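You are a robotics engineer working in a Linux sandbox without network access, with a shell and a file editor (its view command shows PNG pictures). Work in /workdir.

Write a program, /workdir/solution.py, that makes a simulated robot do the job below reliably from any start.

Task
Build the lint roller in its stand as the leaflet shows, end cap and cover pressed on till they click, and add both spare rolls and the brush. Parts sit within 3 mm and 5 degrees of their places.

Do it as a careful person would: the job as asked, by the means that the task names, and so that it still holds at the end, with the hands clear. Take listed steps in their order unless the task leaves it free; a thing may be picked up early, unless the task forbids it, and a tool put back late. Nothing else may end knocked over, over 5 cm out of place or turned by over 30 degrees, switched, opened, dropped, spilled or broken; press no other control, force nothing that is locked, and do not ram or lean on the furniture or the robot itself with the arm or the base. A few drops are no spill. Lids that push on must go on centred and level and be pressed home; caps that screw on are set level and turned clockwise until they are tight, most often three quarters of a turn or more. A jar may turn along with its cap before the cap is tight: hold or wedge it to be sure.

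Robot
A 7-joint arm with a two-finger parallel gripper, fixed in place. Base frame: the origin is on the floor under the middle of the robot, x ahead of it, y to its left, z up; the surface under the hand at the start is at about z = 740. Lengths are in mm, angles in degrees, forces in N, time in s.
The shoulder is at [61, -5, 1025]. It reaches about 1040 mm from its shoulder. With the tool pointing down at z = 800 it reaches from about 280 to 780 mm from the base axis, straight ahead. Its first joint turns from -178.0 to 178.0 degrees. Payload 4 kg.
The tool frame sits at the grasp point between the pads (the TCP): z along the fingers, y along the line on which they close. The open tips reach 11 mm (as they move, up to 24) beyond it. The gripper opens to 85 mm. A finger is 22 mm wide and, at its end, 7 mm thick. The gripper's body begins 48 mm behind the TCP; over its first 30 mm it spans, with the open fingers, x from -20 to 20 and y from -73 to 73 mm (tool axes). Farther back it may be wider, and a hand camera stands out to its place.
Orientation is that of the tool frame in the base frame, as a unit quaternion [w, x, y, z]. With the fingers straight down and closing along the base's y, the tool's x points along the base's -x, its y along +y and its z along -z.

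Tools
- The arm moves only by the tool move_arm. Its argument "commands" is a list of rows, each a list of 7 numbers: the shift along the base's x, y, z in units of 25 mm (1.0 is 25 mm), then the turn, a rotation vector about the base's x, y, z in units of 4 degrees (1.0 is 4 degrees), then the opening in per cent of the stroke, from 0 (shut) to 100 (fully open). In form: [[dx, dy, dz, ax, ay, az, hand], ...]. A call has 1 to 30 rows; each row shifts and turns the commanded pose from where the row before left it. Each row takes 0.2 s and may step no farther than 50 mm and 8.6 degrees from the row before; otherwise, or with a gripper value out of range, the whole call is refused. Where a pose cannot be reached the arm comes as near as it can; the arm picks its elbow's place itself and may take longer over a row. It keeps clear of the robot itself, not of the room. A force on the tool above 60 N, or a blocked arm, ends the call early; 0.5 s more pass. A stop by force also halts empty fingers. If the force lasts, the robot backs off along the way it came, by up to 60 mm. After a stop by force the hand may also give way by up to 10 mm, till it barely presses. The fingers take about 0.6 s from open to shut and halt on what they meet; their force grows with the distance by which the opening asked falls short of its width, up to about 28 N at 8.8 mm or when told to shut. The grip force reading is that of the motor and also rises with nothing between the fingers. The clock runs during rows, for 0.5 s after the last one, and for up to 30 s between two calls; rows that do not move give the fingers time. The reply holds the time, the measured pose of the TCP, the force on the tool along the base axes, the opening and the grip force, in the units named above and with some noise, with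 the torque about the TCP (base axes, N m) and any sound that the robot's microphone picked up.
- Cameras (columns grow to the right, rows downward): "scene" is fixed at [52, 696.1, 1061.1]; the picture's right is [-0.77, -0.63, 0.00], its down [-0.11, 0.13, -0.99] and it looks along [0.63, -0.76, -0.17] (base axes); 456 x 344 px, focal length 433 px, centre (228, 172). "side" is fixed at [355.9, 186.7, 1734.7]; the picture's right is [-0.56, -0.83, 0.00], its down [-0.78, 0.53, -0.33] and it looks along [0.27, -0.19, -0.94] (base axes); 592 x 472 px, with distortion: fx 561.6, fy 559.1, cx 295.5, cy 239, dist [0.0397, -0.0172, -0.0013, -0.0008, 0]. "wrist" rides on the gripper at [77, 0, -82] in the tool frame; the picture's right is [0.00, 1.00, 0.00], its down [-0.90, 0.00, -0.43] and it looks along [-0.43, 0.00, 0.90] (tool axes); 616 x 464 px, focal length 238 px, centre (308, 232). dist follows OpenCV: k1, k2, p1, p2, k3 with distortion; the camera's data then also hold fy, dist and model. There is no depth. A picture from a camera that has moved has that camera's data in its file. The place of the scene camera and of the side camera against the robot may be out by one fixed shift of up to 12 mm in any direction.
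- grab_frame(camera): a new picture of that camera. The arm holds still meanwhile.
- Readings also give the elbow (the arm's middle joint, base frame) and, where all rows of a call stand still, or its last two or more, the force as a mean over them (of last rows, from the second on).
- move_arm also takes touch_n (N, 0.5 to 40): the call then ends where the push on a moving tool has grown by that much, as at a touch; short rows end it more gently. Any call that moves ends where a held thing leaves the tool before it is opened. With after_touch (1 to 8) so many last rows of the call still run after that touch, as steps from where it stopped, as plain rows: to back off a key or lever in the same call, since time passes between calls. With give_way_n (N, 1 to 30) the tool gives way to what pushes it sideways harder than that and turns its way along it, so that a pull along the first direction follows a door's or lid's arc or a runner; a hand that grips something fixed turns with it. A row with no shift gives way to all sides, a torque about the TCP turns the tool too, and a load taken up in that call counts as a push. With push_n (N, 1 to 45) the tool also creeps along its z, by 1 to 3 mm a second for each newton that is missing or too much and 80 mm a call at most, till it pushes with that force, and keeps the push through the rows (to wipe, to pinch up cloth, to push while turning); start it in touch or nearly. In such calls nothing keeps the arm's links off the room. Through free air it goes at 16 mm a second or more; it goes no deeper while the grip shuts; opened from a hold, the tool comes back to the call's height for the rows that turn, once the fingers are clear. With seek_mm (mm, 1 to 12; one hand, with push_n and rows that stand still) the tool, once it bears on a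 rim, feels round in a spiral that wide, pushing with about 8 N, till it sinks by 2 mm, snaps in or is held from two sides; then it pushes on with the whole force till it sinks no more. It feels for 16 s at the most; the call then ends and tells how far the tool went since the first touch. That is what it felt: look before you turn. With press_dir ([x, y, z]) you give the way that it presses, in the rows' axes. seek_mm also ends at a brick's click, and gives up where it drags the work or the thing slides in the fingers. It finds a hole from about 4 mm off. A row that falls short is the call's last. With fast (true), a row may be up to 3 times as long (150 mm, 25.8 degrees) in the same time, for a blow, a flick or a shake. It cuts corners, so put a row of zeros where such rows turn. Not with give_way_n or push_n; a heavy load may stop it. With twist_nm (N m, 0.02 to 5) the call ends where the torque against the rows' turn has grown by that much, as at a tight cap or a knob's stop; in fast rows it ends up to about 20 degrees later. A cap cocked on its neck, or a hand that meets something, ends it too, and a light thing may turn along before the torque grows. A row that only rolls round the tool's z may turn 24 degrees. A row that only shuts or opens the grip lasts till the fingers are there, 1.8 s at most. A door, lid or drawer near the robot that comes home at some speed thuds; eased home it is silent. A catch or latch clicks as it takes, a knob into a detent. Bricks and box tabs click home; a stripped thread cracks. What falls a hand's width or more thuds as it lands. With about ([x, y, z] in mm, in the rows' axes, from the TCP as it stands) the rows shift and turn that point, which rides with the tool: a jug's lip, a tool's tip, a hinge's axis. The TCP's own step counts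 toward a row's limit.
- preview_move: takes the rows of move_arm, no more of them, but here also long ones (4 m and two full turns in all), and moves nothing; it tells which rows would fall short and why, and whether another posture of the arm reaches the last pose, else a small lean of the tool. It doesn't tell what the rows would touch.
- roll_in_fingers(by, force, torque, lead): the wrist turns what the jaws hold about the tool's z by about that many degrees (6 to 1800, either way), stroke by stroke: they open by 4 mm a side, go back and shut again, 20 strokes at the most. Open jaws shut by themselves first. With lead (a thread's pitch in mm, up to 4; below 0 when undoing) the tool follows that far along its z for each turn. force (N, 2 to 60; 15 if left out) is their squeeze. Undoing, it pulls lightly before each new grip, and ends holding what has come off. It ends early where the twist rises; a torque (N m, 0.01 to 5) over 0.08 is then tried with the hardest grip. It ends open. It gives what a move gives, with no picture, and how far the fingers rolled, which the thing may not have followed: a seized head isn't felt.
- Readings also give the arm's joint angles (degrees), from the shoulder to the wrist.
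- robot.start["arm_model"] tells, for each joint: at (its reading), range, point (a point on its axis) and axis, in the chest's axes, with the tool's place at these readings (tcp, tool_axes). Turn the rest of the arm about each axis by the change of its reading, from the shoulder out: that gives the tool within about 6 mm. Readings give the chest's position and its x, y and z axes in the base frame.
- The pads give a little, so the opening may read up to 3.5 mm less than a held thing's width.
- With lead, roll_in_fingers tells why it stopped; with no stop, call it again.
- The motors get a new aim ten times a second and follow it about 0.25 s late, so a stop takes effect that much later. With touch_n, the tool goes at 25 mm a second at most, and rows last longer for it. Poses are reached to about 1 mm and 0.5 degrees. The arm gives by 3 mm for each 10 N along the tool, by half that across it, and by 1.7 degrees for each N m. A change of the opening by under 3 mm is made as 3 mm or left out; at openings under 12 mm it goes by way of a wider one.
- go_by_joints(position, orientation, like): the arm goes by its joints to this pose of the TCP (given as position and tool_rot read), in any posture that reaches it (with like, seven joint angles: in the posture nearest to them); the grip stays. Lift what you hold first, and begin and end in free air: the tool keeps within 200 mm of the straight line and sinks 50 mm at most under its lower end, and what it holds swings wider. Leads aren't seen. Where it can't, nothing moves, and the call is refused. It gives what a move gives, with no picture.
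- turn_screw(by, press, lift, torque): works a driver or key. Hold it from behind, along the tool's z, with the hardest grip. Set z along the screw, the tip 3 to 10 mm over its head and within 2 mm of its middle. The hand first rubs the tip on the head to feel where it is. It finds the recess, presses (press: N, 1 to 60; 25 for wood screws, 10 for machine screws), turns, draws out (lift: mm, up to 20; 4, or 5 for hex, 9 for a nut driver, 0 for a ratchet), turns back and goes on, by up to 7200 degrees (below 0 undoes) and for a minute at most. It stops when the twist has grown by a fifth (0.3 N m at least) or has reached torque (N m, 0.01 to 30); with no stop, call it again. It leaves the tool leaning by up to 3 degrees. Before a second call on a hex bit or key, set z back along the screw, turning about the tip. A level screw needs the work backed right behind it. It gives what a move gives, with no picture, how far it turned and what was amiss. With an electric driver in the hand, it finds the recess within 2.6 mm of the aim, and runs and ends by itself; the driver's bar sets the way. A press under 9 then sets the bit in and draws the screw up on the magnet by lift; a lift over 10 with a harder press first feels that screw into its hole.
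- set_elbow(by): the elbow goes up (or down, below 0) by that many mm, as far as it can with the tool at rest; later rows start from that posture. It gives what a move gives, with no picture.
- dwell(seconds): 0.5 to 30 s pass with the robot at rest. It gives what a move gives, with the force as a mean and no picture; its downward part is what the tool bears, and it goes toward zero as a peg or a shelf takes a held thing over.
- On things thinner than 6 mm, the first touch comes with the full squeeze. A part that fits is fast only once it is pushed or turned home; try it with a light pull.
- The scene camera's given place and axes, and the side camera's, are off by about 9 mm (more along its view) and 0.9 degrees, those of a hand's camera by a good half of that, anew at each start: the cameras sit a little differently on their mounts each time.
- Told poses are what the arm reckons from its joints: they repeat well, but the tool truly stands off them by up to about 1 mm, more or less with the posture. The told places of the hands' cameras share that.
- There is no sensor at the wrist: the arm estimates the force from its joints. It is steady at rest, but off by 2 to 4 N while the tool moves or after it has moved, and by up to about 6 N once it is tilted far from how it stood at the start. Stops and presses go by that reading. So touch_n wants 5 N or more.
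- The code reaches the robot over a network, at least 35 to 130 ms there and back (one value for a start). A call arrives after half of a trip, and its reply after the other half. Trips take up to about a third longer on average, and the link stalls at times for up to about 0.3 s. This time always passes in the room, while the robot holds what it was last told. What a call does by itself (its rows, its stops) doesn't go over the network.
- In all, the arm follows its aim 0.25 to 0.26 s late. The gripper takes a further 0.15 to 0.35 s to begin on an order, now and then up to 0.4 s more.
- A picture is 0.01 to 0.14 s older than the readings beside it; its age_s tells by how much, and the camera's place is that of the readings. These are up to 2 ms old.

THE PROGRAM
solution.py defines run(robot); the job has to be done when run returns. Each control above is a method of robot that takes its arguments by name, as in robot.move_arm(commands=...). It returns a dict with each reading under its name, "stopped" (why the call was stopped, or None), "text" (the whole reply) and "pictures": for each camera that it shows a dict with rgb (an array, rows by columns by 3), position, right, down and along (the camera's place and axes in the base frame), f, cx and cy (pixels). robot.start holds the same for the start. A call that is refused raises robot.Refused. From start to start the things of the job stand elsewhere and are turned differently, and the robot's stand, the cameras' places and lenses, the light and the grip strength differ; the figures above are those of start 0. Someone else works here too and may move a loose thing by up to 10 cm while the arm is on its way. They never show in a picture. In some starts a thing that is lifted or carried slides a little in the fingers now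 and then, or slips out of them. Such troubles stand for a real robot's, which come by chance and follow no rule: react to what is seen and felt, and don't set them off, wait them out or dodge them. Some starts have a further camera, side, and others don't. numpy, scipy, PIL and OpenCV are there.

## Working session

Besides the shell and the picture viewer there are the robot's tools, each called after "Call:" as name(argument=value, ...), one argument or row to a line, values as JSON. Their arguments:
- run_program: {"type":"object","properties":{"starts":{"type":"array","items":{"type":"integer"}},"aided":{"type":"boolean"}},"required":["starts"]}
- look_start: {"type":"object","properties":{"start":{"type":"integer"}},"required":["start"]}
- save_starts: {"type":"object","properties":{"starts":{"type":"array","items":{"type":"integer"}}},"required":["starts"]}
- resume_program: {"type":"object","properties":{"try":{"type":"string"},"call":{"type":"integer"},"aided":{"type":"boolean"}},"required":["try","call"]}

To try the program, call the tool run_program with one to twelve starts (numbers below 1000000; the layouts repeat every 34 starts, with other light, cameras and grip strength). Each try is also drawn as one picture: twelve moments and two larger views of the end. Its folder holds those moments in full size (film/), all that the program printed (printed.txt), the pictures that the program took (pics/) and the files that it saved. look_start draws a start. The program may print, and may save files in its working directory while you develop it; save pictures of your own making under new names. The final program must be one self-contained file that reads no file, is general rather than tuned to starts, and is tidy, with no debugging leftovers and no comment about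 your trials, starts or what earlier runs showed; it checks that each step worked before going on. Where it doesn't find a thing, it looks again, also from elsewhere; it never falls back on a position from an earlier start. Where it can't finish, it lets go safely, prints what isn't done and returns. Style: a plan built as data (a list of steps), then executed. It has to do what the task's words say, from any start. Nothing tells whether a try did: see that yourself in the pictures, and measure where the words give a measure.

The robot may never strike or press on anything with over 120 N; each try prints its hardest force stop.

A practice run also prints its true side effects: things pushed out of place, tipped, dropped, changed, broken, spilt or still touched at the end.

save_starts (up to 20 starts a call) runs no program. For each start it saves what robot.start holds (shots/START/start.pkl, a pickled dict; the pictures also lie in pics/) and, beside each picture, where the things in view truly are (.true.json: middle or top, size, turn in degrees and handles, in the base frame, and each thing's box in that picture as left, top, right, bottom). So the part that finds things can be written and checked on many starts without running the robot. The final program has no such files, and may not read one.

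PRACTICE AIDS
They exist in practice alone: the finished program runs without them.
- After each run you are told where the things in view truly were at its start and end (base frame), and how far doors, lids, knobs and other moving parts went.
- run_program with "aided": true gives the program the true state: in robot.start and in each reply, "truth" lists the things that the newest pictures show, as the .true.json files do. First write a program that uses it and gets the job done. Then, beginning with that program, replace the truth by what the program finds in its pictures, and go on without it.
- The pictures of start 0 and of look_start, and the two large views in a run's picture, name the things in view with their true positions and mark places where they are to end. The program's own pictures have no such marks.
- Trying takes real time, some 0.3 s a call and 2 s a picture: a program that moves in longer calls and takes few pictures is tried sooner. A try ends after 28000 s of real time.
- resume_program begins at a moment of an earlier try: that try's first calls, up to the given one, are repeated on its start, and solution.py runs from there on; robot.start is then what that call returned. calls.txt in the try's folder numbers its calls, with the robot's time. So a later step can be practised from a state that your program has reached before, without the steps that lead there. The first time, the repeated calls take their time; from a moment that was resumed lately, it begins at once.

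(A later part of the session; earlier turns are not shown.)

View /workdir/v.png

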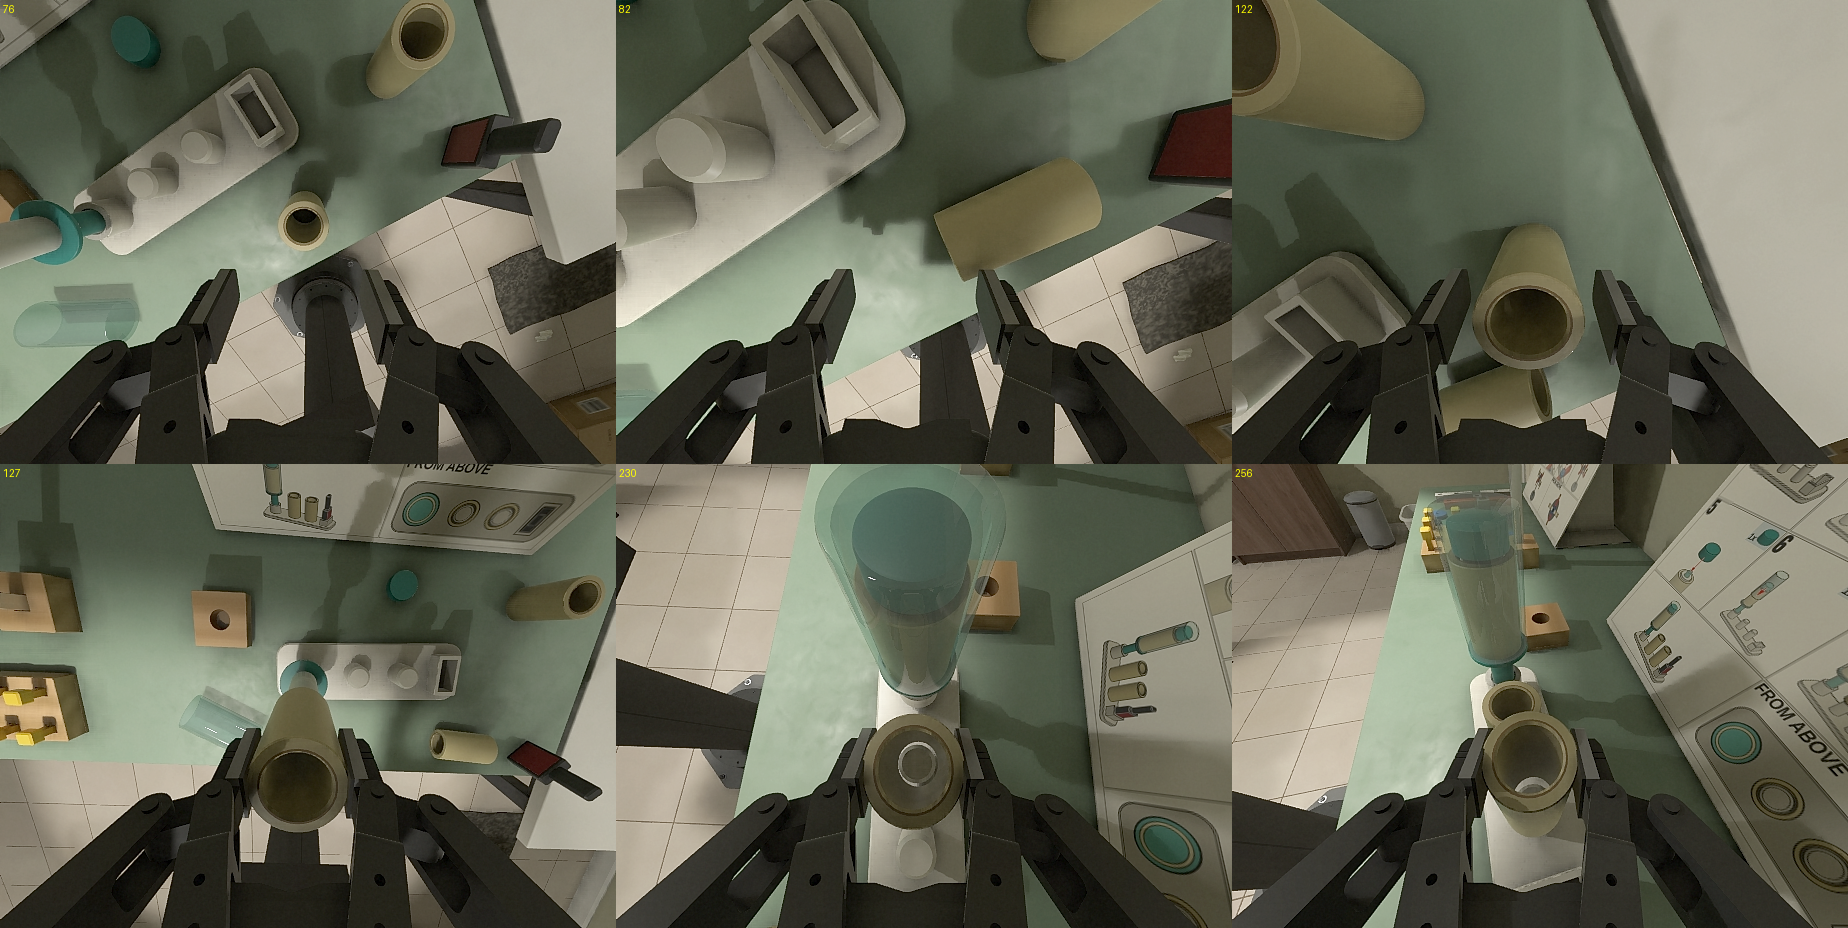

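```bash
cd /workdir && wc -l src/*.py && cat src/a_geometry.py src/b_pictures.py
```

```text
  289 src/a_geometry.py
  188 src/b_pictures.py
  132 src/c_arm.py
  246 src/d_seeing.py
  162 src/e_bench.py
  180 src/f_planning.py
  203 src/g_job.py
 1400 total
import copy
import itertools
from collections import namedtuple
from dataclasses import dataclass, field

import cv2
import numpy as np
from scipy import ndimage
from scipy.spatial.transform import Rotation

TABLE = 740.0
UP = np.array([0.0, 0.0, 1.0])
DOWNWARD = np.diag([1.0, -1.0, -1.0, 1.0])
inv = np.linalg.inv


class Trouble(Exception):
    """A step went wrong in a way that a fresh look and another attempt may mend."""


# ---------------------------------------------------------------- the plan
# The steps of the leaflet. seat: where the part's lower end comes to rest, in the axes of what it goes on.
# entry: how far above that it first meets the post or the hole. click: it has to be pressed home.

Step = namedtuple('Step', 'text kind on seat entry click')
PLAN = [
    Step('handle into the socket', 'handle', 'stand', (-95, 0, 14), 31, False),
    Step('spool onto the shaft', 'spool', 'handle', (0, 0, 78), 92, False),
    Step('roll onto the spool', 'roll', 'handle', (0, 0, 78), 92, False),
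    Step('end cap pressed onto the shaft', 'cap', 'handle', (0, 0, 161), 9, True),
    Step('cover pressed over the roll', 'cover', 'handle', (0, 0, 78), 99, True),
    Step('spare roll onto the first peg', 'roll', 'stand', (-22, 0, 12), 42, False),
    Step('spare roll onto the second peg', 'roll', 'stand', (43, 0, 12), 42, False),
    Step('brush head down into the slot', 'brush', 'stand', (104.3, 0, 14), 24, False),
]


# ---------------------------------------------------------------- poses

def pose(p=(0, 0, 0), R=np.eye(3)):
    T = np.eye(4)
    T[:3, :3], T[:3, 3] = R, p
    return T


def shift(x=0.0, y=0.0, z=0.0):
    return pose((x, y, z))


def turn(axis, degrees):
    return pose(R=Rotation.from_euler(axis, degrees, degrees=True).as_matrix())


def twist(v):
    return pose(v[:3], Rotation.from_rotvec(v[3:], degrees=True).as_matrix())


def apply(T, points):
    return np.asarray(points, float) @ T[:3, :3].T + T[:3, 3]


def moved(T, by):
    """The pose (or poses) T, shifted along the base axes."""
    T = np.array(T)
    T[..., :3, 3] += by
    return T


def rotation_between(A, B):
    """Rotation vector, in degrees and base axes, that turns pose A into pose B."""
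    return Rotation.from_matrix(B[:3, :3] @ A[:3, :3].T).as_rotvec(degrees=True)


def unit(v):
    return v / (np.linalg.norm(v, axis=-1, keepdims=True) + 1e-12)


def ramp(x, low, high):
    return np.clip((x - low) / (high - low), 0, 1)


def lean_of(T):
    """Angle between a pose's z axis and the vertical."""
    return np.degrees(np.arccos(np.clip(T[2, 2], -1, 1)))


# ---------------------------------------------------------------- shapes
# A shape is a list of prisms: rounded rectangles about (x, 0), drawn up from z0 to z1.

Prism = namedtuple('Prism', 'x half z0 z1 bore')


def tube(radius, z0, z1, bore=None, x=0.0):
    return Prism(x, (radius,) * 3, z0, z1, bore and (bore,) * 3)


def block(half, z0, z1, bore=None, x=0.0):
    return Prism(x, half, z0, z1, bore)


def flat_distance(x, y, half):
    hx, hy, corner = half
    a, b = np.abs(x) - hx + corner, np.abs(y) - hy + corner
    return np.hypot(np.maximum(a, 0), np.maximum(b, 0)) + np.minimum(np.maximum(a, b), 0) - corner


def distance_to(shape, points):
    """Signed distance from points to the shape, with its bores taken as filled."""
    best = np.inf
    for s in shape:
        a = flat_distance(points[..., 0] - s.x, points[..., 1], s.half)
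        b = np.maximum(s.z0 - points[..., 2], points[..., 2] - s.z1)
        best = np.minimum(best, np.hypot(np.maximum(a, 0), np.maximum(b, 0)) + np.minimum(np.maximum(a, b), 0))
    return best


def outline(half, spacing=3.0):
    """Points round a rounded rectangle, and the outward normals there."""
    hx, hy, corner = half
    count = 4 * int(corner * np.pi / 2 / spacing + 1.5) if corner > 1 else 0
    angle = (np.arange(count) + 0.5) * 2 * np.pi / max(count, 1)
    normals = [np.c_[np.cos(angle), np.sin(angle)]]
    points = [np.sign(normals[0]) * [hx - corner, hy - corner] + corner * normals[0]]
    for axis, (along, across) in enumerate([(hx - corner, hy), (hy - corner, hx)]):
        count = min(int(2 * along / spacing), 30)
        for side in (1, -1):
            edge = np.c_[(2 * np.arange(count) + 1 - count) / max(count, 1) * along, np.full(count, side * across)]
            points.append(np.roll(edge, axis, 1))
            normals.append(np.roll(np.tile([0.0, side], (count, 1)), axis, 1))
    return np.vstack(points), np.vstack(normals)


def contour(shape, eye):
    """Points and tangents on all the rims of a shape and on its flanks as seen from eye."""
    points, tangents = [], []
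    for s in shape:
        for half in filter(None, (s.half, s.bore)):
            P, N = outline(half)
            for z in (s.z0, s.z1):
                points.append(np.c_[P + [s.x, 0], np.full(len(P), z)])
                tangents.append(np.c_[-N[:, 1], N[:, 0], np.zeros(len(P))])
        hx, hy, corner = s.half
        e = eye[:2] - [s.x, 0]
        if flat_distance(*e, s.half) < 1:
            continue
        centres = np.array([[1, 1], [1, -1], [-1, 1], [-1, -1]]) * [hx - corner, hy - corner]
        bearing = np.arctan2(*(e - centres).T[::-1])
        spread = np.arccos(corner / np.linalg.norm(e - centres, axis=1))
        count = int((s.z1 - s.z0) / 3) + 1
        z = s.z0 + (s.z1 - s.z0) * (np.arange(count) + 0.5) / count
        for side in (1, -1):
            touch = centres + corner * np.c_[np.cos(bearing + side * spread), np.sin(bearing + side * spread)]
            ray = touch - e
            flank = touch[np.argmin(side * np.arctan2(e[1] * ray[:, 0] - e[0] * ray[:, 1], -ray @ e))]
            points.append(np.c_[np.tile(flank + [s.x, 0], (count, 1)), z])
            tangents.append(np.tile(UP, (count, 1)))
    return np.vstack(points), np.vstack(tangents)


def blocked(shape, points, eye):
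    """Which of the lines of sight from eye to the points pass through the shape."""
    ray = eye - points
    rise = np.where(np.abs(ray[:, 2]) < 1e-6, 1e-6, ray[:, 2])
    run = np.maximum((ray[:, :2] ** 2).sum(1), 1e-6)
    hit = np.zeros(len(points), bool)
    for s in shape:
        low, high = (s.z0 + 0.15 - points[:, 2]) / rise, (s.z1 - 0.15 - points[:, 2]) / rise
        nearest = (([s.x, 0] - points[:, :2]) * ray[:, :2]).sum(1) / run
        span = np.hypot(*s.half[:2]) / np.sqrt(run)
        t0 = np.maximum(np.maximum(np.minimum(low, high), nearest - span), 0)
        t1 = np.minimum(np.minimum(np.maximum(low, high), nearest + span), 1)
        k = np.flatnonzero(t1 > t0)
        t = t0[k, None] + (t1 - t0)[k, None] * np.linspace(0, 1, 12)
        x, y = points[k, :1] + t * ray[k, :1] - s.x, points[k, 1:2] + t * ray[k, 1:2]
        inside = flat_distance(x, y, s.half) < -0.15
        if s.bore:
            inside &= flat_distance(x, y, s.bore) > 0.15
        hit[k] |= inside.any(1)
    return hit


def skin(shape, spacing, offset=0.0):
    """Points spread over the side walls of a shape, or so far outside them."""
    points = []
    for s in shape:
        rim = outline(np.maximum(np.add(s.half, offset), 0.1), spacing)[0] + [s.x, 0]
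        rise = max(offset, (s.z0 - s.z1) / 2)
        for z in np.linspace(s.z0 - rise, s.z1 + rise, int((s.z1 - s.z0) / spacing) + 2):
            points.append(np.c_[rim, np.full(len(rim), z)])
    return np.vstack(points)


# ---------------------------------------------------------------- the kit
# Every part has its origin in the middle of its lower end, and z up, as it stands when built in.

SHAPES = {
    'leaflet': [block((210, 1, 0.5), 0, 303)],
    'stand': [block((135, 42, 20.5), 0, 12), tube(20, 12, 44.5, 12.2, x=-95), tube(15, 12, 51, x=-22),
              tube(15, 12, 51, x=43), block((14.7, 27.7, 0.5), 12, 37.5, (10.5, 22.5, 0.3), x=104.3)],
    'handle': [tube(11.2, 0.3, 73.3), tube(27.8, 73.3, 77.7), tube(5.9, 77.7, 169)],
    'roll': [tube(22.9, 0.3, 79.3, 15.5)],
    'spool': [tube(15, 0.3, 81.3, 6.2)],
    'brush': [block((10, 22, 3), 0, 59.3), block((7.2, 10.8, 4), 59.3, 108.5)],
    'cap': [tube(18.8, 0.3, 15.4)],
    'cover': [tube(27.3, 0, 105.6)],
}
COLOURS = dict(leaflet='pale', stand='pale', handle='teal', roll='cream', spool='pale', brush='dark', cap='teal',
               cover='clear')
ROUND = {'handle', 'roll', 'spool', 'cap', 'cover'}
# The ways in which each thing can rest on the bench, as turns from upright.
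RESTS = {
    'leaflet': [('x', 29)], 'stand': [('y', 0)], 'handle': [('y', 0), ('y', 77), ('y', 103.5)],
    'roll': [('y', 0), ('y', 90)], 'spool': [('y', 0), ('y', 90)], 'brush': [('y', 0), ('y', 90), ('x', 90)],
    'cap': [('y', 0), ('y', 90)], 'cover': [('y', 90), ('y', 0)],
}


@dataclass(eq=False)
class Thing:
    kind: str
    T: np.ndarray

    @property
    def shape(self):
        return SHAPES[self.kind]

    @property
    def length(self):
        return max(s.z1 for s in self.shape)

    @property
    def middle(self):
        return apply(self.T, UP * self.length / 2)

    @property
    def radius(self):
        return np.hypot(self.length / 2, max(abs(s.x) + np.hypot(*s.half[:2]) for s in self.shape))

    def skin(self, spacing, offset=0.0):
        return apply(self.T, skin(self.shape, spacing, offset))

    def distance(self, points):
        return distance_to(self.shape, apply(inv(self.T), points))

    def overlaps(self, other):
        return min(other.distance(self.skin(12, -4)).min(), self.distance(other.skin(12, -4)).min()) < 0


def at_rest(kind, rest, yaw=0.0, spot=(0, 0, 0)):
    """A thing that rests on a surface, with its middle over the spot."""
    thing = Thing(kind, turn('z', yaw) @ turn(*rest))
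    thing.T = moved(thing.T, spot - np.r_[thing.middle[:2], thing.skin(6)[:, 2].min() - thing.shape[0].z0])
    return thing


# ---------------------------------------------------------------- the hand

STROKE = 85.0


def finger_tip(opening):
    """How far the finger tips reach beyond the TCP."""
    return np.sqrt(57.5 ** 2 - (opening / 2 - 5.7) ** 2) - 33.0


def finger_balls(opening):
    """Balls (x, y, z, radius in tool axes) round the pads and round the links behind them."""
    tip, inner = finger_tip(opening), opening / 2
    knuckle = np.array([inner + 7.5, tip - 44.5])
    heel = knuckle + [18, -6.5]
    crank = np.array([55.2, -63.5]) + np.array([6.9, -23.8]) * opening / STROKE
    pads = [(x, inner + 3.8, tip - 3.8 - 7.5 * k, 3.8) for x in (-7.3, 0, 7.3) for k in range(5)]
    links = [(x, inner + 9.5, tip - z, 5) for x in (-3, 3) for z in (12, 20, 28)]
    for t in np.linspace(0, 1, 6):
        links += [(x, *(knuckle + t * ([13.2, -77.5] - knuckle)), 6.5) for x in (-13, 0, 13)]
        links += [(x, *(heel + t * (crank - heel)), 7.5) for x in (-7, 7)]
    links += [(x, *(knuckle + heel) / 2, 7) for x in (-7, 7)]
    return [np.vstack([balls, np.array(balls) * [1, -1, 1, 1]]) for balls in (pads, links)]


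PALM_BALLS = np.array([(x, y, -64, 14) for x in (-6, 6) for y in (-14, 0, 14)]
                      + [(0, y, -88, 22) for y in (-28, 0, 28)], float)
WRIST_BALLS = np.array([(0, 0, -z, 40) for z in (120, 145, 170, 195)] + [(0, 0, -z, 48) for z in (225, 255, 285, 315)]
                       + [(-40, y, z, 15) for y in (-6, 6) for z in (-95, -118)]
                       + [(82, 0, -100, 26), (55, 0, -115, 15)] + [(58, y, -150, 28) for y in (-22, 0, 22)], float)


def hand_balls(opening):
    return np.vstack([*finger_balls(opening), PALM_BALLS, WRIST_BALLS])


# ---------------------------------------------------------------- pictures

class Lens:
    """The hand camera's mount: where it is said to sit on the tool, and how far off that is."""

    def __init__(self):
        self.pairs, self.calibrated = [], False
        self.mount, self.bias, self.error = np.eye(4), np.zeros(3), np.eye(4)

    def note(self, tool, picture):
        """Learns the told mount, and the fixed shift of told camera places against the arm's readings."""
        if self.calibrated:
            return
        self.pairs.append((tool, told_pose(picture)))
        A = np.vstack([np.c_[T[:3, :3], np.eye(3)] for T, _ in self.pairs] + [np.c_[np.zeros((3, 3)), 0.1 * np.eye(3)]])
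        b = np.concatenate([C[:3, 3] - T[:3, 3] for T, C in self.pairs] + [np.zeros(3)])
        x = np.linalg.lstsq(A, b, rcond=None)[0]
        turned = Rotation.from_matrix([T[:3, :3].T @ C[:3, :3] for T, C in self.pairs]).mean()
        self.mount, self.bias = pose(x[:3], turned.as_matrix()), x[3:]


def told_pose(picture):
    axes = np.stack([picture['right'], picture['down'], picture['along']], 1)
    return pose(picture['position'], Rotation.from_matrix(axes).as_matrix())


class View:
    """One picture of the hand camera."""

    def __init__(self, picture, lens, opening):
        self.lens, self.opening, self.told = lens, opening, told_pose(picture)
        self.focal = np.array([picture['f'], picture.get('fy', picture['f'])])
        self.centre = np.array([picture['cx'], picture['cy']]) - 0.5
        self.rgb = np.asarray(picture['rgb'])
        if 'dist' in picture:
            K = np.array([[self.focal[0], 0, self.centre[0]], [0, self.focal[1], self.centre[1]], [0, 0, 1]])
            self.rgb = cv2.undistort(self.rgb, K, np.asarray(picture['dist'], float))
        logs = np.log(self.rgb.astype(np.float32) + 15)
        grey = logs.mean(2, keepdims=True)
        self.contrast = cv2.GaussianBlur(grey + 1.5 * (logs - grey), (0, 0), 0.6)
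        red, green, blue = cv2.split(np.log(cv2.GaussianBlur(self.rgb.astype(np.float32), (0, 0), 1.0) + 6))
        self.tones, self.colours = np.dstack([red - green, blue - green, green]), None
        self.mask_hand()

    @property
    def T(self):
        return moved(self.told, -self.lens.bias) @ self.lens.error

    @property
    def tool(self):
        return moved(self.told, -self.lens.bias) @ inv(self.lens.mount)

    @property
    def eye(self):
        return self.T[:3, 3]

    def project(self, points):
        local = apply(inv(self.T), points)
        return local[..., :2] / np.maximum(local[..., 2:], 1) * self.focal + self.centre

    def mask_hand(self):
        """Marks the pixels that show the room, not the hand."""
        self.room = np.zeros(self.rgb.shape[:2], np.uint8)
        self.room[4:-4, 4:-4] = 1
        pads, links = finger_balls(self.opening)
        cube = np.array([(x, y, z) for x in (-1, 1) for y in (-1, 1) for z in (-1, 1)])
        body = np.vstack([links, PALM_BALLS, WRIST_BALLS[:1]])
        groups = [pads[pads[:, 1] * side > 0] for side in (1, -1)] + [ball[None] for ball in body]
        for balls in groups:
            corners = (balls[:, None, :3] + cube * (balls[:, None, 3:] + 1)).reshape(-1, 3)
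            pixels = np.clip(self.project(apply(self.tool, corners)), -3000, 3000)
            cv2.fillConvexPoly(self.room, cv2.convexHull(pixels.astype(np.int32)), 0)

    def silhouettes(self, things, offset):
        """Marks the pixels that the things cover, with a margin of offset mm."""
        image = np.zeros_like(self.room)
        for thing in things:
            for prism in thing.shape:
                pixels = self.project(apply(thing.T, skin([prism], 10, offset)))
                cv2.fillConvexPoly(image, cv2.convexHull(np.clip(pixels, -3e4, 3e4).round().astype(np.int32)), 1)
        return image

    def sample(self, image, pixels):
        """Values of an image at pixels (any array of them); zero outside the picture."""
        if not len(pixels):
            return np.zeros(pixels.shape[:-1] + image.shape[2:])
        grid = np.reshape(pixels, (len(pixels), -1, 2)).astype(np.float32)
        values = cv2.remap(image, grid, None, cv2.INTER_LINEAR)
        return values.reshape(pixels.shape[:-1] + image.shape[2:])

    def shows(self, points):
        return self.sample(self.room, self.project(points)) > 0

    def edge_strength(self, pixels, normals, reach):
        """Contrast across each contour point, every half pixel out to reach on both sides."""
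        steps = np.arange(-reach - 1, reach + 1.01, 0.5)
        across = pixels[:, None] + steps[:, None] * normals[:, None]
        along = (normals[:, ::-1] * [1, -1])[:, None]
        profile = sum(self.sample(self.contrast, across + k * along) for k in (-1, 0, 1)) / 3
        return steps[1:-1], np.linalg.norm(profile[:, 2:] - profile[:, :-2], axis=2)

    def nearest_edges(self, pixels, normals, reach):
        """Offset along the normal and strength of the likeliest edge near each contour point."""
        steps, g = self.edge_strength(pixels, normals, reach)
        peaks = (g[:, 1:-1] >= g[:, :-2]) & (g[:, 1:-1] > g[:, 2:])
        at = np.argmax(peaks * np.sqrt(g[:, 1:-1]) * np.exp(-(steps[1:-1] / reach) ** 2), 1)
        rows = np.arange(len(g))
        a, b, c = (g[rows, at + k] for k in range(3))
        found = peaks[rows, at]
        return (steps[at + 1] + 0.25 * (a - c) / np.minimum(a - 2 * b + c, -1e-9)) * found, b * found

    def trace(self, points, tangents):
        """Pixels and picture normals of contour points."""
        pixels = self.project(points)
        along = unit(self.project(points + 0.1 * tangents) - pixels)
        return pixels, along[:, ::-1] * [1, -1]

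    def in_sight(self, points, things):
        """Which points neither the hand nor any of the opaque things hides."""
        seen = self.shows(points)
        for thing in things:
            if thing.kind != 'cover' and seen.any():
                local = inv(thing.T)
                seen[seen] = ~blocked(thing.shape, apply(local, points[seen]), apply(local, self.eye))
        return seen

    def contour_of(self, thing, others=()):
        """The points and tangents of a thing's contour that this picture can show."""
        P, tangents = contour(thing.shape, apply(inv(thing.T), self.eye))
        points = apply(thing.T, P)
        seen = self.in_sight(points, [thing, *(t for t in others if t is not thing)])
        return points[seen], tangents[seen] @ thing.T[:3, :3].T

    def misfit(self, points, tangents, reach):
        """For contour points: pixels to the edge, weights, and pixels gained per mm of shift."""
        pixels, normals = self.trace(points, tangents)
        offset, strength = self.nearest_edges(pixels, normals, reach)
        local = apply(inv(self.T), points)
        gain = normals * self.focal / local[:, 2:]
        gain = np.c_[gain, -(gain * local[:, :2]).sum(1) / local[:, 2]]
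        return offset, np.clip((strength - 0.015) / 0.06, 0, 1), gain @ self.T[:3, :3].T


class Palette:
    """Sorts pixels by how their colour differs from the green of the bench in this light."""

    def __init__(self, views):
        tones = np.vstack([view.tones[view.room > 0][::7] for view in views])
        tones = tones[(tones[:, 2] > 3.3) & (np.abs(tones[:, 1] + 0.25) < 0.3)]
        counts, edges = np.histogram(tones[:, 0], 100, (-0.45, 0.3))
        counts = ndimage.gaussian_filter1d(counts.astype(float), 1.5)
        greenest = np.argmax((counts == ndimage.maximum_filter1d(counts, 9)) & (counts > 0.08 * counts.max()))
        bench = tones[np.abs(tones[:, 0] - edges[greenest] - 0.004) < 0.04]
        self.green = np.median(bench, 0)
        bands = np.array_split((bench - self.green)[np.argsort(bench[:, 2])], 12)
        self.tints = np.array([(np.median(b[:, 2]), np.median(b[:, 1] - 1.5 * b[:, 0])) for b in bands]).T

    def paint(self, view):
        """Gives the view a picture for each colour, with values from 0 to 1."""
        red, blue, light = cv2.split(view.tones - self.green)
        greenish = ramp(red - 0.4 * np.maximum(blue, 0), 0.07, 0.04) * ramp(red, -0.2, -0.14) * ramp(light, -1.9, -1.6)
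        view.tint = blue - 1.5 * red - np.interp(light, *self.tints).astype(np.float32)
        greenish *= 1 - ramp(red, 0.05, 0.08) * ramp(light, 0.6, 0.8)
        shade = light - cv2.blur(light * greenish, (91, 91)) / (cv2.blur(greenish, (91, 91)) + 0.01)
        view.colours = {
            'bench': greenish * ramp(np.abs(blue + 0.04), 0.3, 0.25),
            'clear': greenish * ramp(view.tint, 0.01, 0.08) * ramp(blue, 0.35, 0.3),
            'teal': ramp(red, -0.12, -0.25) * ramp(blue, 0.45, 0.3),
            'cream': ramp(red, 0.1, 0.16) * ramp(red, 0.42, 0.34) * ramp(blue, -0.04, -0.12) * ramp(blue, -0.9, -0.7),
            'pale': ramp(red, 0.03, 0.08) * ramp(red, 0.32, 0.26) * ramp(blue, -0.16, -0.08) * ramp(light, -1.1, -0.7),
            'dark': ramp(red, 0.03, 0.08) * ramp(blue, -0.3, -0.2) * ramp(np.minimum(shade, 1.5 - 5 * red), 0, -0.45),
        }


def twist_gain(gain, points, pivot):
    """Pixels gained per mm of shift and per degree of turn about pivot."""
    return np.c_[gain, np.radians(np.cross(points - pivot, gain))]


def robust_step(J, offset, weight, scale, stiffness, pull):
    """Least squares step that heeds outliers little; stiffness draws the step toward pull."""
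    step = np.zeros(J.shape[1])
    for _ in range(6):
        w = weight / (1 + ((offset - J @ step) / scale) ** 2)
        step = np.linalg.solve((J.T * w) @ J + np.diag(stiffness), (J.T * w) @ offset + stiffness * pull)
    return step
```

```bash
cd /workdir && cat src/c_arm.py src/d_seeing.py
```

```text
# ---------------------------------------------------------------- the arm

class Chain:
    """The arm's kinematics, for many postures at once."""

    def __init__(self, start):
        model = start['arm_model']
        chest = pose(start['chest position'], np.transpose(start['chest axes']))
        self.at, self.limits = np.array(model['at'], float), np.array(model['range'], float) + [5, -5]
        self.points, self.axes = apply(chest, model['point']), unit(model['axis'] @ chest[:3, :3].T)
        self.tool = chest @ pose(model['tcp'], np.transpose(model['tool_axes']))
        self.cross = np.cross(np.eye(3), self.axes[:, None])
        self.shoulder = self.points[1]

    def forward(self, q):
        """Tool poses, and a point and the axis of each joint."""
        angle = np.radians(q - self.at)[..., None, None]
        turns = np.eye(3) + np.sin(angle) * self.cross + (1 - np.cos(angle)) * (self.cross @ self.cross)
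        T = np.tile(np.eye(4), (len(q), 1, 1))
        R, t = T[:, :3, :3], T[:, :3, 3]
        points, axes = np.empty((2, len(q), 7, 3))
        for j in range(7):
            points[:, j], axes[:, j] = R @ self.points[j] + t, R @ self.axes[j]
            R[:] = R @ turns[:, j]
            t[:] = points[:, j] - R @ self.points[j]
        return T @ self.tool, points, axes

    def postures(self, goals):
        """Elbow-up postures for the goals from several ways of holding the wrist, and their shortfalls."""
        seeds = np.array([(0, 35, 0, 75, 0, bend, roll) for bend in (55, -45) for roll in (-115, 0, 115)], float)
        q = np.tile(seeds, (len(goals), 1, 1))
        q[:, :, 0] = self.bearing(goals[:, :3, 3] - 300 * goals[:, :3, 2])[:, None]
        q, short = self.solve(np.repeat(goals, len(seeds), 0), q.reshape(-1, 7), 30)
        return q.reshape(len(goals), -1, 7), short.reshape(len(goals), -1)

    def lifted(self, q, lift, pull):
        """A posture near q with the tool higher up, and drawn in by pull or as far as the arm's length demands."""
        T, joints, _ = self.forward(q[None])
        wrist = joints[0, 5] + lift * UP - self.shoulder
        length = np.linalg.norm(joints[0, [3, 5]] - joints[0, [1, 3]], axis=1).sum() - 20
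        inward = max(pull, np.hypot(*wrist[:2]) - np.sqrt(max(length ** 2 - wrist[2] ** 2, 0)))
        return self.solve(moved(T, lift * UP - inward * unit(wrist * [1, 1, 0])), q)[0][0]

    def bearing(self, points):
        return np.degrees(np.arctan2(points[..., 1] - self.shoulder[1], points[..., 0] - self.shoulder[0]))

    def solve(self, goals, q, rounds=25):
        """Postures near q that reach the goals, and by how many mm they fall short."""
        q = np.array(np.broadcast_to(q, (len(goals), 7)))
        for _ in range(rounds):
            T, points, axes = self.forward(q)
            turned = Rotation.from_matrix(goals[:, :3, :3] @ T[:, :3, :3].transpose(0, 2, 1)).as_rotvec()
            error = np.c_[(goals[:, :3, 3] - T[:, :3, 3]) / 300, turned]
            J = np.concatenate([np.cross(axes, T[:, None, :3, 3] - points) / 300, axes], 2)
            step = np.degrees(J @ np.linalg.solve(J.transpose(0, 2, 1) @ J + 1e-3 * np.eye(6), error[..., None]))[..., 0]
            q = np.clip(q + step / np.maximum(np.abs(step).max(1, keepdims=True) / 25, 1), *self.limits.T)
        return q, np.linalg.norm(error, axis=1) * 300


class Arm:
    """The robot's controls in terms of poses. Every move is reckoned from the measured pose."""

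    def __init__(self, robot):
        self.robot, self.chain, self.lens = robot, Chain(robot.start), Lens()
        self.width, self.clicks = STROKE, 0
        self.note(robot.start)

    def note(self, reply):
        w, x, y, z = reply['tool_rot']
        self.T = pose(reply['position'], Rotation.from_quat([x, y, z, w]).as_matrix())
        self.q, self.opening = np.array(reply['joint angles'], float), reply['opening']
        self.force, self.stopped = np.array(reply['wrist_force'], float), reply['stopped'] or ''
        self.clicks += any(sound in str(reply.get('heard')) for sound in ('snap', 'click'))
        if 'left the tool' in self.stopped:
            raise Trouble('the part slipped out of the fingers')

    def step(self, by, turned=np.zeros(3), pace=25.0, **options):
        """Shifts and turns the tool at pace mm a row. Tells whether it went all the way."""
        count = int(max(np.linalg.norm(by) / pace, np.linalg.norm(turned) / 5)) + 1
        row = [*map(float, np.r_[by / 25, turned / 4] / count), float(min(100 * self.width / STROKE, 100))]
        for done in range(0, count, 30):
            self.note(self.robot.move_arm(commands=[row] * min(30, count - done), **options))
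            if self.stopped:
                return False
        return True

    def move(self, goal, **options):
        return self.step(goal[:3, 3] - self.T[:3, 3], rotation_between(self.T, goal), **options)

    def settle(self, goal):
        """Moves to a pose in free air and takes out what error is left."""
        for _ in range(3):
            if self.miss(goal) > 0.35 and not self.move(goal):
                raise Trouble('the hand met something on its way')
        if self.miss(goal) > 3:
            raise Trouble('the arm falls short of a pose')

    def miss(self, goal):
        return max(np.linalg.norm(goal[:3, 3] - self.T[:3, 3]), 1.5 * np.linalg.norm(rotation_between(self.T, goal)))

    def grip(self, width):
        self.width = width
        self.step(np.zeros(3))

    def feel(self, down):
        """Feels round for the way in, and slides on into it."""
        self.note(self.robot.move_arm(commands=[[0.0] * 6 + [100 * self.width / STROKE]] * 3, push_n=8, seek_mm=5,
                                      press_dir=down.tolist()))

    def swing(self, q, splits=2):
        """Goes to a posture by the joints, in pieces short enough to keep to the straight way between postures."""
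        pieces = int(np.abs(q - self.q).max() / 75) + 1
        for posture in np.linspace(self.q, q, pieces + 1)[1:]:
            T = self.chain.forward(posture[None])[0][0]
            x, y, z, w = Rotation.from_matrix(T[:3, :3]).as_quat().tolist()
            try:
                self.note(self.robot.go_by_joints(position=T[:3, 3].tolist(), orientation=[w, x, y, z],
                                                  like=posture.tolist()))
            except self.robot.Refused:
                if not splits:
                    raise Trouble('the arm finds no way to a posture') from None
                self.swing((self.q + posture) / 2, splits - 1)
                self.swing(posture, splits - 1)
            if self.stopped:
                raise Trouble('the arm met something on its way')

    def picture(self):
        picture = self.robot.grab_frame(camera='wrist')['pictures']['wrist']
        self.lens.note(self.T, picture)
        return View(picture, self.lens, self.opening)


# ---------------------------------------------------------------- finding things

def probes(kind):
    """Points just inside a thing, and points round it that some picture should show clear of it."""
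    shape = SHAPES[kind]
    if kind == 'leaflet':
        foot = [(x, 10, 8) for x in range(-200, 201, 20)]
        sides = [(x, 0, z) for x in (-222, 222) for z in range(10, 200, 20)]
        return np.array([(x, 0, z) for x in range(-200, 201, 50) for z in (10, 60, 130)]), np.array(foot + sides)
    if kind == 'stand':
        return skin(shape[:1], 16, -5), skin(shape[:1], 16, 7)
    inner, outer = skin(shape, 11, -2.5), skin(shape, 11, 6.5)
    if kind == 'spool':
        inner = np.vstack([inner[::2], skin([tube(10, 79, 80)], 4)])
    return inner, outer[distance_to(shape, outer) > 6]


class Space:
    """Cells over the bench, and what a set of pictures shows at them."""

    STEP = np.array([4.0, 4.0, 8.0])

    def __init__(self, views, level):
        self.views, self.level, self.known = views, level, {}
        eyes = np.array([view.eye[:2] for view in views])
        self.origin = np.r_[eyes.min(0) - 380, level + 4]
        self.size = np.r_[(np.ptp(eyes, axis=0) + 760) // self.STEP[:2], 1].astype(int)
        green = self.gather([view.colours['bench'] for view in views])[0][0] > 0.4
        green = cv2.morphologyEx(green.astype(np.uint8), cv2.MORPH_OPEN, np.ones((7, 7)))
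        if not green.any():
            raise Trouble('the bench is not in sight')
        rim = cv2.convexHull(cv2.findNonZero(green))
        x, y, width, depth = cv2.boundingRect(rim)
        self.origin += np.array([x - 10, y - 10, 0]) * self.STEP
        self.size = np.array([width + 20, depth + 20, 34])
        self.bench = cv2.fillConvexPoly(np.zeros(self.size[1::-1], np.uint8), rim - [x - 10, y - 10], 1) > 0

    def gather(self, images):
        """For each cell, the mean and the least of the images at the pixels that show it."""
        count, total = np.zeros((2, *self.size[::-1]), np.uint16)
        least = np.full(self.size[::-1], 255, np.uint8)
        for view, image in zip(self.views, images):
            coded = ((image * 254 + 1) * view.room).astype(np.uint8)
            camera = np.r_[np.c_[np.diag(view.focal), view.centre], [[0, 0, 1]]] @ inv(view.T)[:3]
            cells = camera @ pose(self.origin, np.diag(self.STEP))
            ahead = cells[2, 0] * np.arange(self.size[0]) + cells[2, 1] * np.arange(self.size[1])[:, None]
            for k in range(self.size[2]):
                plane = np.c_[cells[:, :2], cells[:, 3] + k * cells[:, 2]]
                layer = cv2.warpPerspective(coded, plane, tuple(self.size[:2]),
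                                            flags=cv2.WARP_INVERSE_MAP | cv2.INTER_NEAREST) * (ahead > -plane[2, 2])
                count[k] += layer > 0
                total[k] += layer
                np.minimum(least[k], layer - np.uint8(1), out=least[k])
        return (total - count) / np.maximum(count * np.float32(254), 508), least * (count > 0) / np.float32(254)

    def colour(self, name):
        if name not in self.known:
            self.known[name] = self.gather([view.colours[name] for view in self.views])
        return self.known[name]

    def index(self, points):
        """Flat cell offsets of points that are given from a spot on the bench."""
        cells = np.maximum(np.round((points - [0, 0, 4]) / self.STEP), [-1e9, -1e9, 0]).astype(int)
        return cells @ [1, self.size[0], self.size[0] * self.size[1]]

    def footprints(self, things):
        image = np.zeros(self.size[1::-1], np.uint8)
        for thing in things:
            cells = (apply(thing.T, skin(thing.shape[:1], 10)) - self.origin) / self.STEP
            cv2.fillConvexPoly(image, cv2.convexHull(cells[:, :2].round().astype(np.int32)), 1)
        return image > 0

    def search(self, kind, known):
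        """Likely things of a kind, with scores: its colour fills them in all pictures, and ends at their skin."""
        mean, least = self.colour(COLOURS[kind])
        mean = (3 * mean + least) / 4
        inner, outer = probes(kind)
        allowed = self.bench & ~self.footprints(known)
        if kind in ('leaflet', 'stand'):
            allowed[::2], allowed[:, ::2] = False, False
        best, choice, options = np.zeros(allowed.size), np.zeros(allowed.size, int), []
        for rest in RESTS[kind]:
            base = at_rest(kind, rest).T
            step = 360 if kind in ROUND and not rest[1] else {'leaflet': 3, 'stand': 5}.get(kind, 12)
            core = self.index(apply(base, inner.mean(0)) * UP)
            cells = np.flatnonzero(allowed)
            cells = cells[mean.take(cells + core) > (0.1 if kind in ('roll', 'spool') else 0.35)]
            for yaw in range(0, 360, step):
                T = turn('z', yaw) @ base
                around = apply(T, outer)
                filled = mean.take(cells[:, None] + self.index(apply(T, inner)), mode='clip').mean(1)
                spilt = least.take(cells[:, None] + self.index(around[around[:, 2] > 0]), mode='clip').mean(1)
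                score = filled * (1 - spilt) ** 2
                better = score > best[cells]
                best[cells[better]], choice[cells[better]] = score[better], len(options)
                options.append(T)
        peaks = np.flatnonzero((best == ndimage.maximum_filter(best.reshape(allowed.shape), 7).ravel()) & (best > 0.2))
        spots = np.c_[peaks % self.size[0], peaks // self.size[0], 0 * peaks] * self.STEP + self.origin - 4 * UP
        found = [(best[c], Thing(kind, moved(options[choice[c]], spot))) for c, spot in zip(peaks, spots)]
        return sorted(found, key=lambda pair: -pair[0])


# ---------------------------------------------------------------- measuring things

ON_BENCH = (30, 30, 0.01, 0.01, 0.01, 30)
LEAST_RATING = dict(cover=0.8, leaflet=1.0)


def edges_of(things, views, others, reach):
    """For each view that shows the things: the view, contour points, and their misfit."""
    for view in views:
        points, tangents = map(np.vstack, zip(*(view.contour_of(thing, [*things, *others]) for thing in things)))
        if len(points) >= 8:
            offset, weight, gain = view.misfit(points, tangents, reach)
            yield view, points, offset, weight * min(1, 30 / len(points)) / 0.4 ** 2, gain


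def refine(things, views, others, play=ON_BENCH, frame=None, reaches=(6, 4, 3, 2, 2)):
    """Shifts and turns the things as one until their contours lie on edges; play is how far is likely, in frame."""
    frame = shift(*things[0].middle) if frame is None else frame
    local, total = [inv(frame) @ thing.T for thing in things], np.zeros(6)
    for reach in reaches:
        rows = [(twist_gain(gain, points, frame[:3, 3]) @ np.kron(np.eye(2), frame[:3, :3]), offset, weight)
                for _, points, offset, weight, gain in edges_of(things, views, others, reach)]
        if rows:
            total += robust_step(*map(np.concatenate, zip(*rows)), max(reach / 5, 0.5), 1 / np.square(play), -total)
        for thing, T in zip(things, local):
            thing.T = frame @ twist(total) @ T


Match = namedtuple('Match', 'seen colour edges')


def match(thing, views, others):
    """How much of a thing the views can show, the share of that in its colour, and the share of its contour on edges."""
    others = [other for other in others if other is not thing]
    points = thing.skin(9 if thing.length < 200 else 30, -2.5)
    values = np.concatenate([view.sample(view.colours[COLOURS[thing.kind]], view.project(points))
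                             [view.in_sight(points, others)] for view in views])
    hits = [(np.abs(offset) < 0.9) * weight / (min(1, 30 / len(offset)) / 0.4 ** 2)
            for _, _, offset, weight, _ in edges_of([thing], views, others, 2.5)]
    return Match(len(values) / len(points), values.mean() if len(values) else 0.0,
                 np.concatenate(hits).mean() if hits else 0.0)


def open_end_first(cover, views):
    """Evidence that a cover is the right way round: through its open end one sees a single wall, so less tint."""
    disc, evidence = skin([tube(r, 0, 0) for r in (6, 12, 18)], 5), 0.0
    for view in views:
        for sign, z in ((1, 0), (-1, cover.length)):
            ray = apply(inv(cover.T), view.eye) - z * UP
            slant = min(abs(ray[2]) / np.hypot(*ray[:2]), 0.9)
            end, body = (view.project(apply(cover.T, disc + (z + sign * d) * UP)) for d in (0, 50 * slant + 5))
            usable = view.sample(view.colours['bench'], end) * view.sample(view.colours['bench'], body)
            usable *= view.sample(view.room, end) * view.sample(view.room, body)
            step = np.clip(view.sample(view.tint, body) - view.sample(view.tint, end), -0.08, 0.08)
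            evidence += sign * (usable * step).mean() * slant * (300 / np.linalg.norm(ray)) ** 2
    return evidence


def flipped(thing):
    """The same thing end over end."""
    return Thing(thing.kind, thing.T @ shift(z=thing.length) @ turn('y', 180))


def best_views(thing, views, count=6):
    points = thing.skin(25)
    return sorted(views, key=lambda view: -view.shows(points).mean() / np.linalg.norm(view.eye - thing.middle))[:count]


def find(space, kind, known, count=1):
    """Up to count things of a kind that rest on the bench apart from the known ones."""
    rated = []
    guesses = ((score, guess) for score, guess in space.search(kind, known) if not any(map(guess.overlaps, known)))
    for score, guess in itertools.islice(guesses, count + 4):
        views = best_views(guess, space.views)
        others = {'stand': [turn('z', 180)], 'cover': [shift(z=z) for z in (-9, 9) if lean_of(guess.T) > 45]}
        for change in [np.eye(4), *others.get(kind, [])]:
            thing = Thing(kind, guess.T @ change)
            refine([thing], views, known)
            seen, colour, edges = match(thing, views, known)
            if seen > 1 and score + edges > LEAST_RATING.get(kind, 1.15):
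                rated.append((score + edges, thing))
    found = []
    for _, thing in sorted(rated, key=lambda pair: -pair[0]):
        if len(found) < count and not any(map(thing.overlaps, found)):
            found.append(flipped(thing) if kind == 'cover' and open_end_first(thing, space.views) < 0 else thing)
    return found


def pad_contour():
    """Points and tangents, in tool axes, on the edges of the wide open finger pads."""
    rows = []
    for side in (1, -1):
        inner, outer = side * 42.94, side * 49.43
        rows += [(x, y, z, 0, 0, 1) for x, y in ((-11.06, inner), (11.06, outer)) for z in np.linspace(-21, 5.4, 14)]
        rows += [(x, inner, 11.77, 1, 0, 0) for x in np.linspace(-5.7, 5.7, 8)]
        rows += [(9.15, y, 10.52, 0, 1, 0) for y in inner + (outer - inner) * np.linspace(0.2, 0.8, 6)]
    return np.hsplit(np.array(rows), 2)


def hand_view(views):
    """A view in which the room is blurred away and the open fingers stay sharp."""
    view = copy.copy(views[0])
    view.contrast = np.median([v.contrast for v in views], 0).astype(np.float32)
    return view


def place_camera(lens, view):
    """Finds roughly where the camera sits on the hand, from where the finger pads appear."""
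    points, tangents = pad_contour()
    lens.error = np.eye(4)
    pixels, normals = view.trace(apply(view.tool, points), tangents @ view.tool[:3, :3].T)
    slope = [cv2.Sobel(view.contrast.mean(2), cv2.CV_32F, *order, scale=1 / 8) for order in ((1, 0), (0, 1))]
    slope = cv2.GaussianBlur(np.dstack(slope), (0, 0), 1.0)
    offsets = np.mgrid[-12:12.1:0.8, -12:12.1:0.8, -21:21.1:1.5].reshape(3, -1).T
    local = apply(inv(lens.mount), points) - offsets[:, None]
    across = (view.sample(slope, local[..., :2] / local[..., 2:] * view.focal + view.centre) * normals).sum(2)
    lens.error = shift(*offsets[np.argmax(np.sqrt(np.abs(across)).sum(1))])


def calibrate(lens, hand, views, things):
    """Fits the camera's mount, the things and the height of the bench together. Gives the change in that height."""
    pads, tangents = pad_contour()
    rise = 0.0
    for reach in (8, 6, 4, 3, 2, 2):
        points = apply(hand.tool, pads)
        offset, weight, gain = hand.misfit(points, tangents @ hand.tool[:3, :3].T, min(reach, 3))
        rows = [(None, hand, points, offset, weight / 0.4 ** 2, gain)]
        rows += [(k, *row) for k, thing in enumerate(things) for row in edges_of([thing], views, things, reach)]
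        blocks = []
        for k, view, points, offset, weight, gain in rows:
            J = np.zeros((len(points), 7 + 3 * len(things)))
            J[:, :6] = -twist_gain(gain, points, view.eye) @ np.kron(np.eye(2), view.T[:3, :3])
            if k is not None:
                J[:, [7 + 3 * k, 8 + 3 * k, 6, 9 + 3 * k]] = twist_gain(gain, points, things[k].middle)[:, [0, 1, 2, 5]]
            blocks.append((J, offset, weight))
        stiffness = np.full(7 + 3 * len(things), 0.3)
        step = robust_step(*map(np.concatenate, zip(*blocks)), max(reach / 5, 0.4), stiffness, 0 * stiffness)
        lens.error = lens.error @ twist(step[:6])
        rise += step[6]
        for thing, (x, y, yaw) in zip(things, step[7:].reshape(-1, 3)):
            thing.T = shift(*thing.middle) @ twist([x, y, step[6], 0, 0, yaw]) @ shift(*-thing.middle) @ thing.T
    return rise
```

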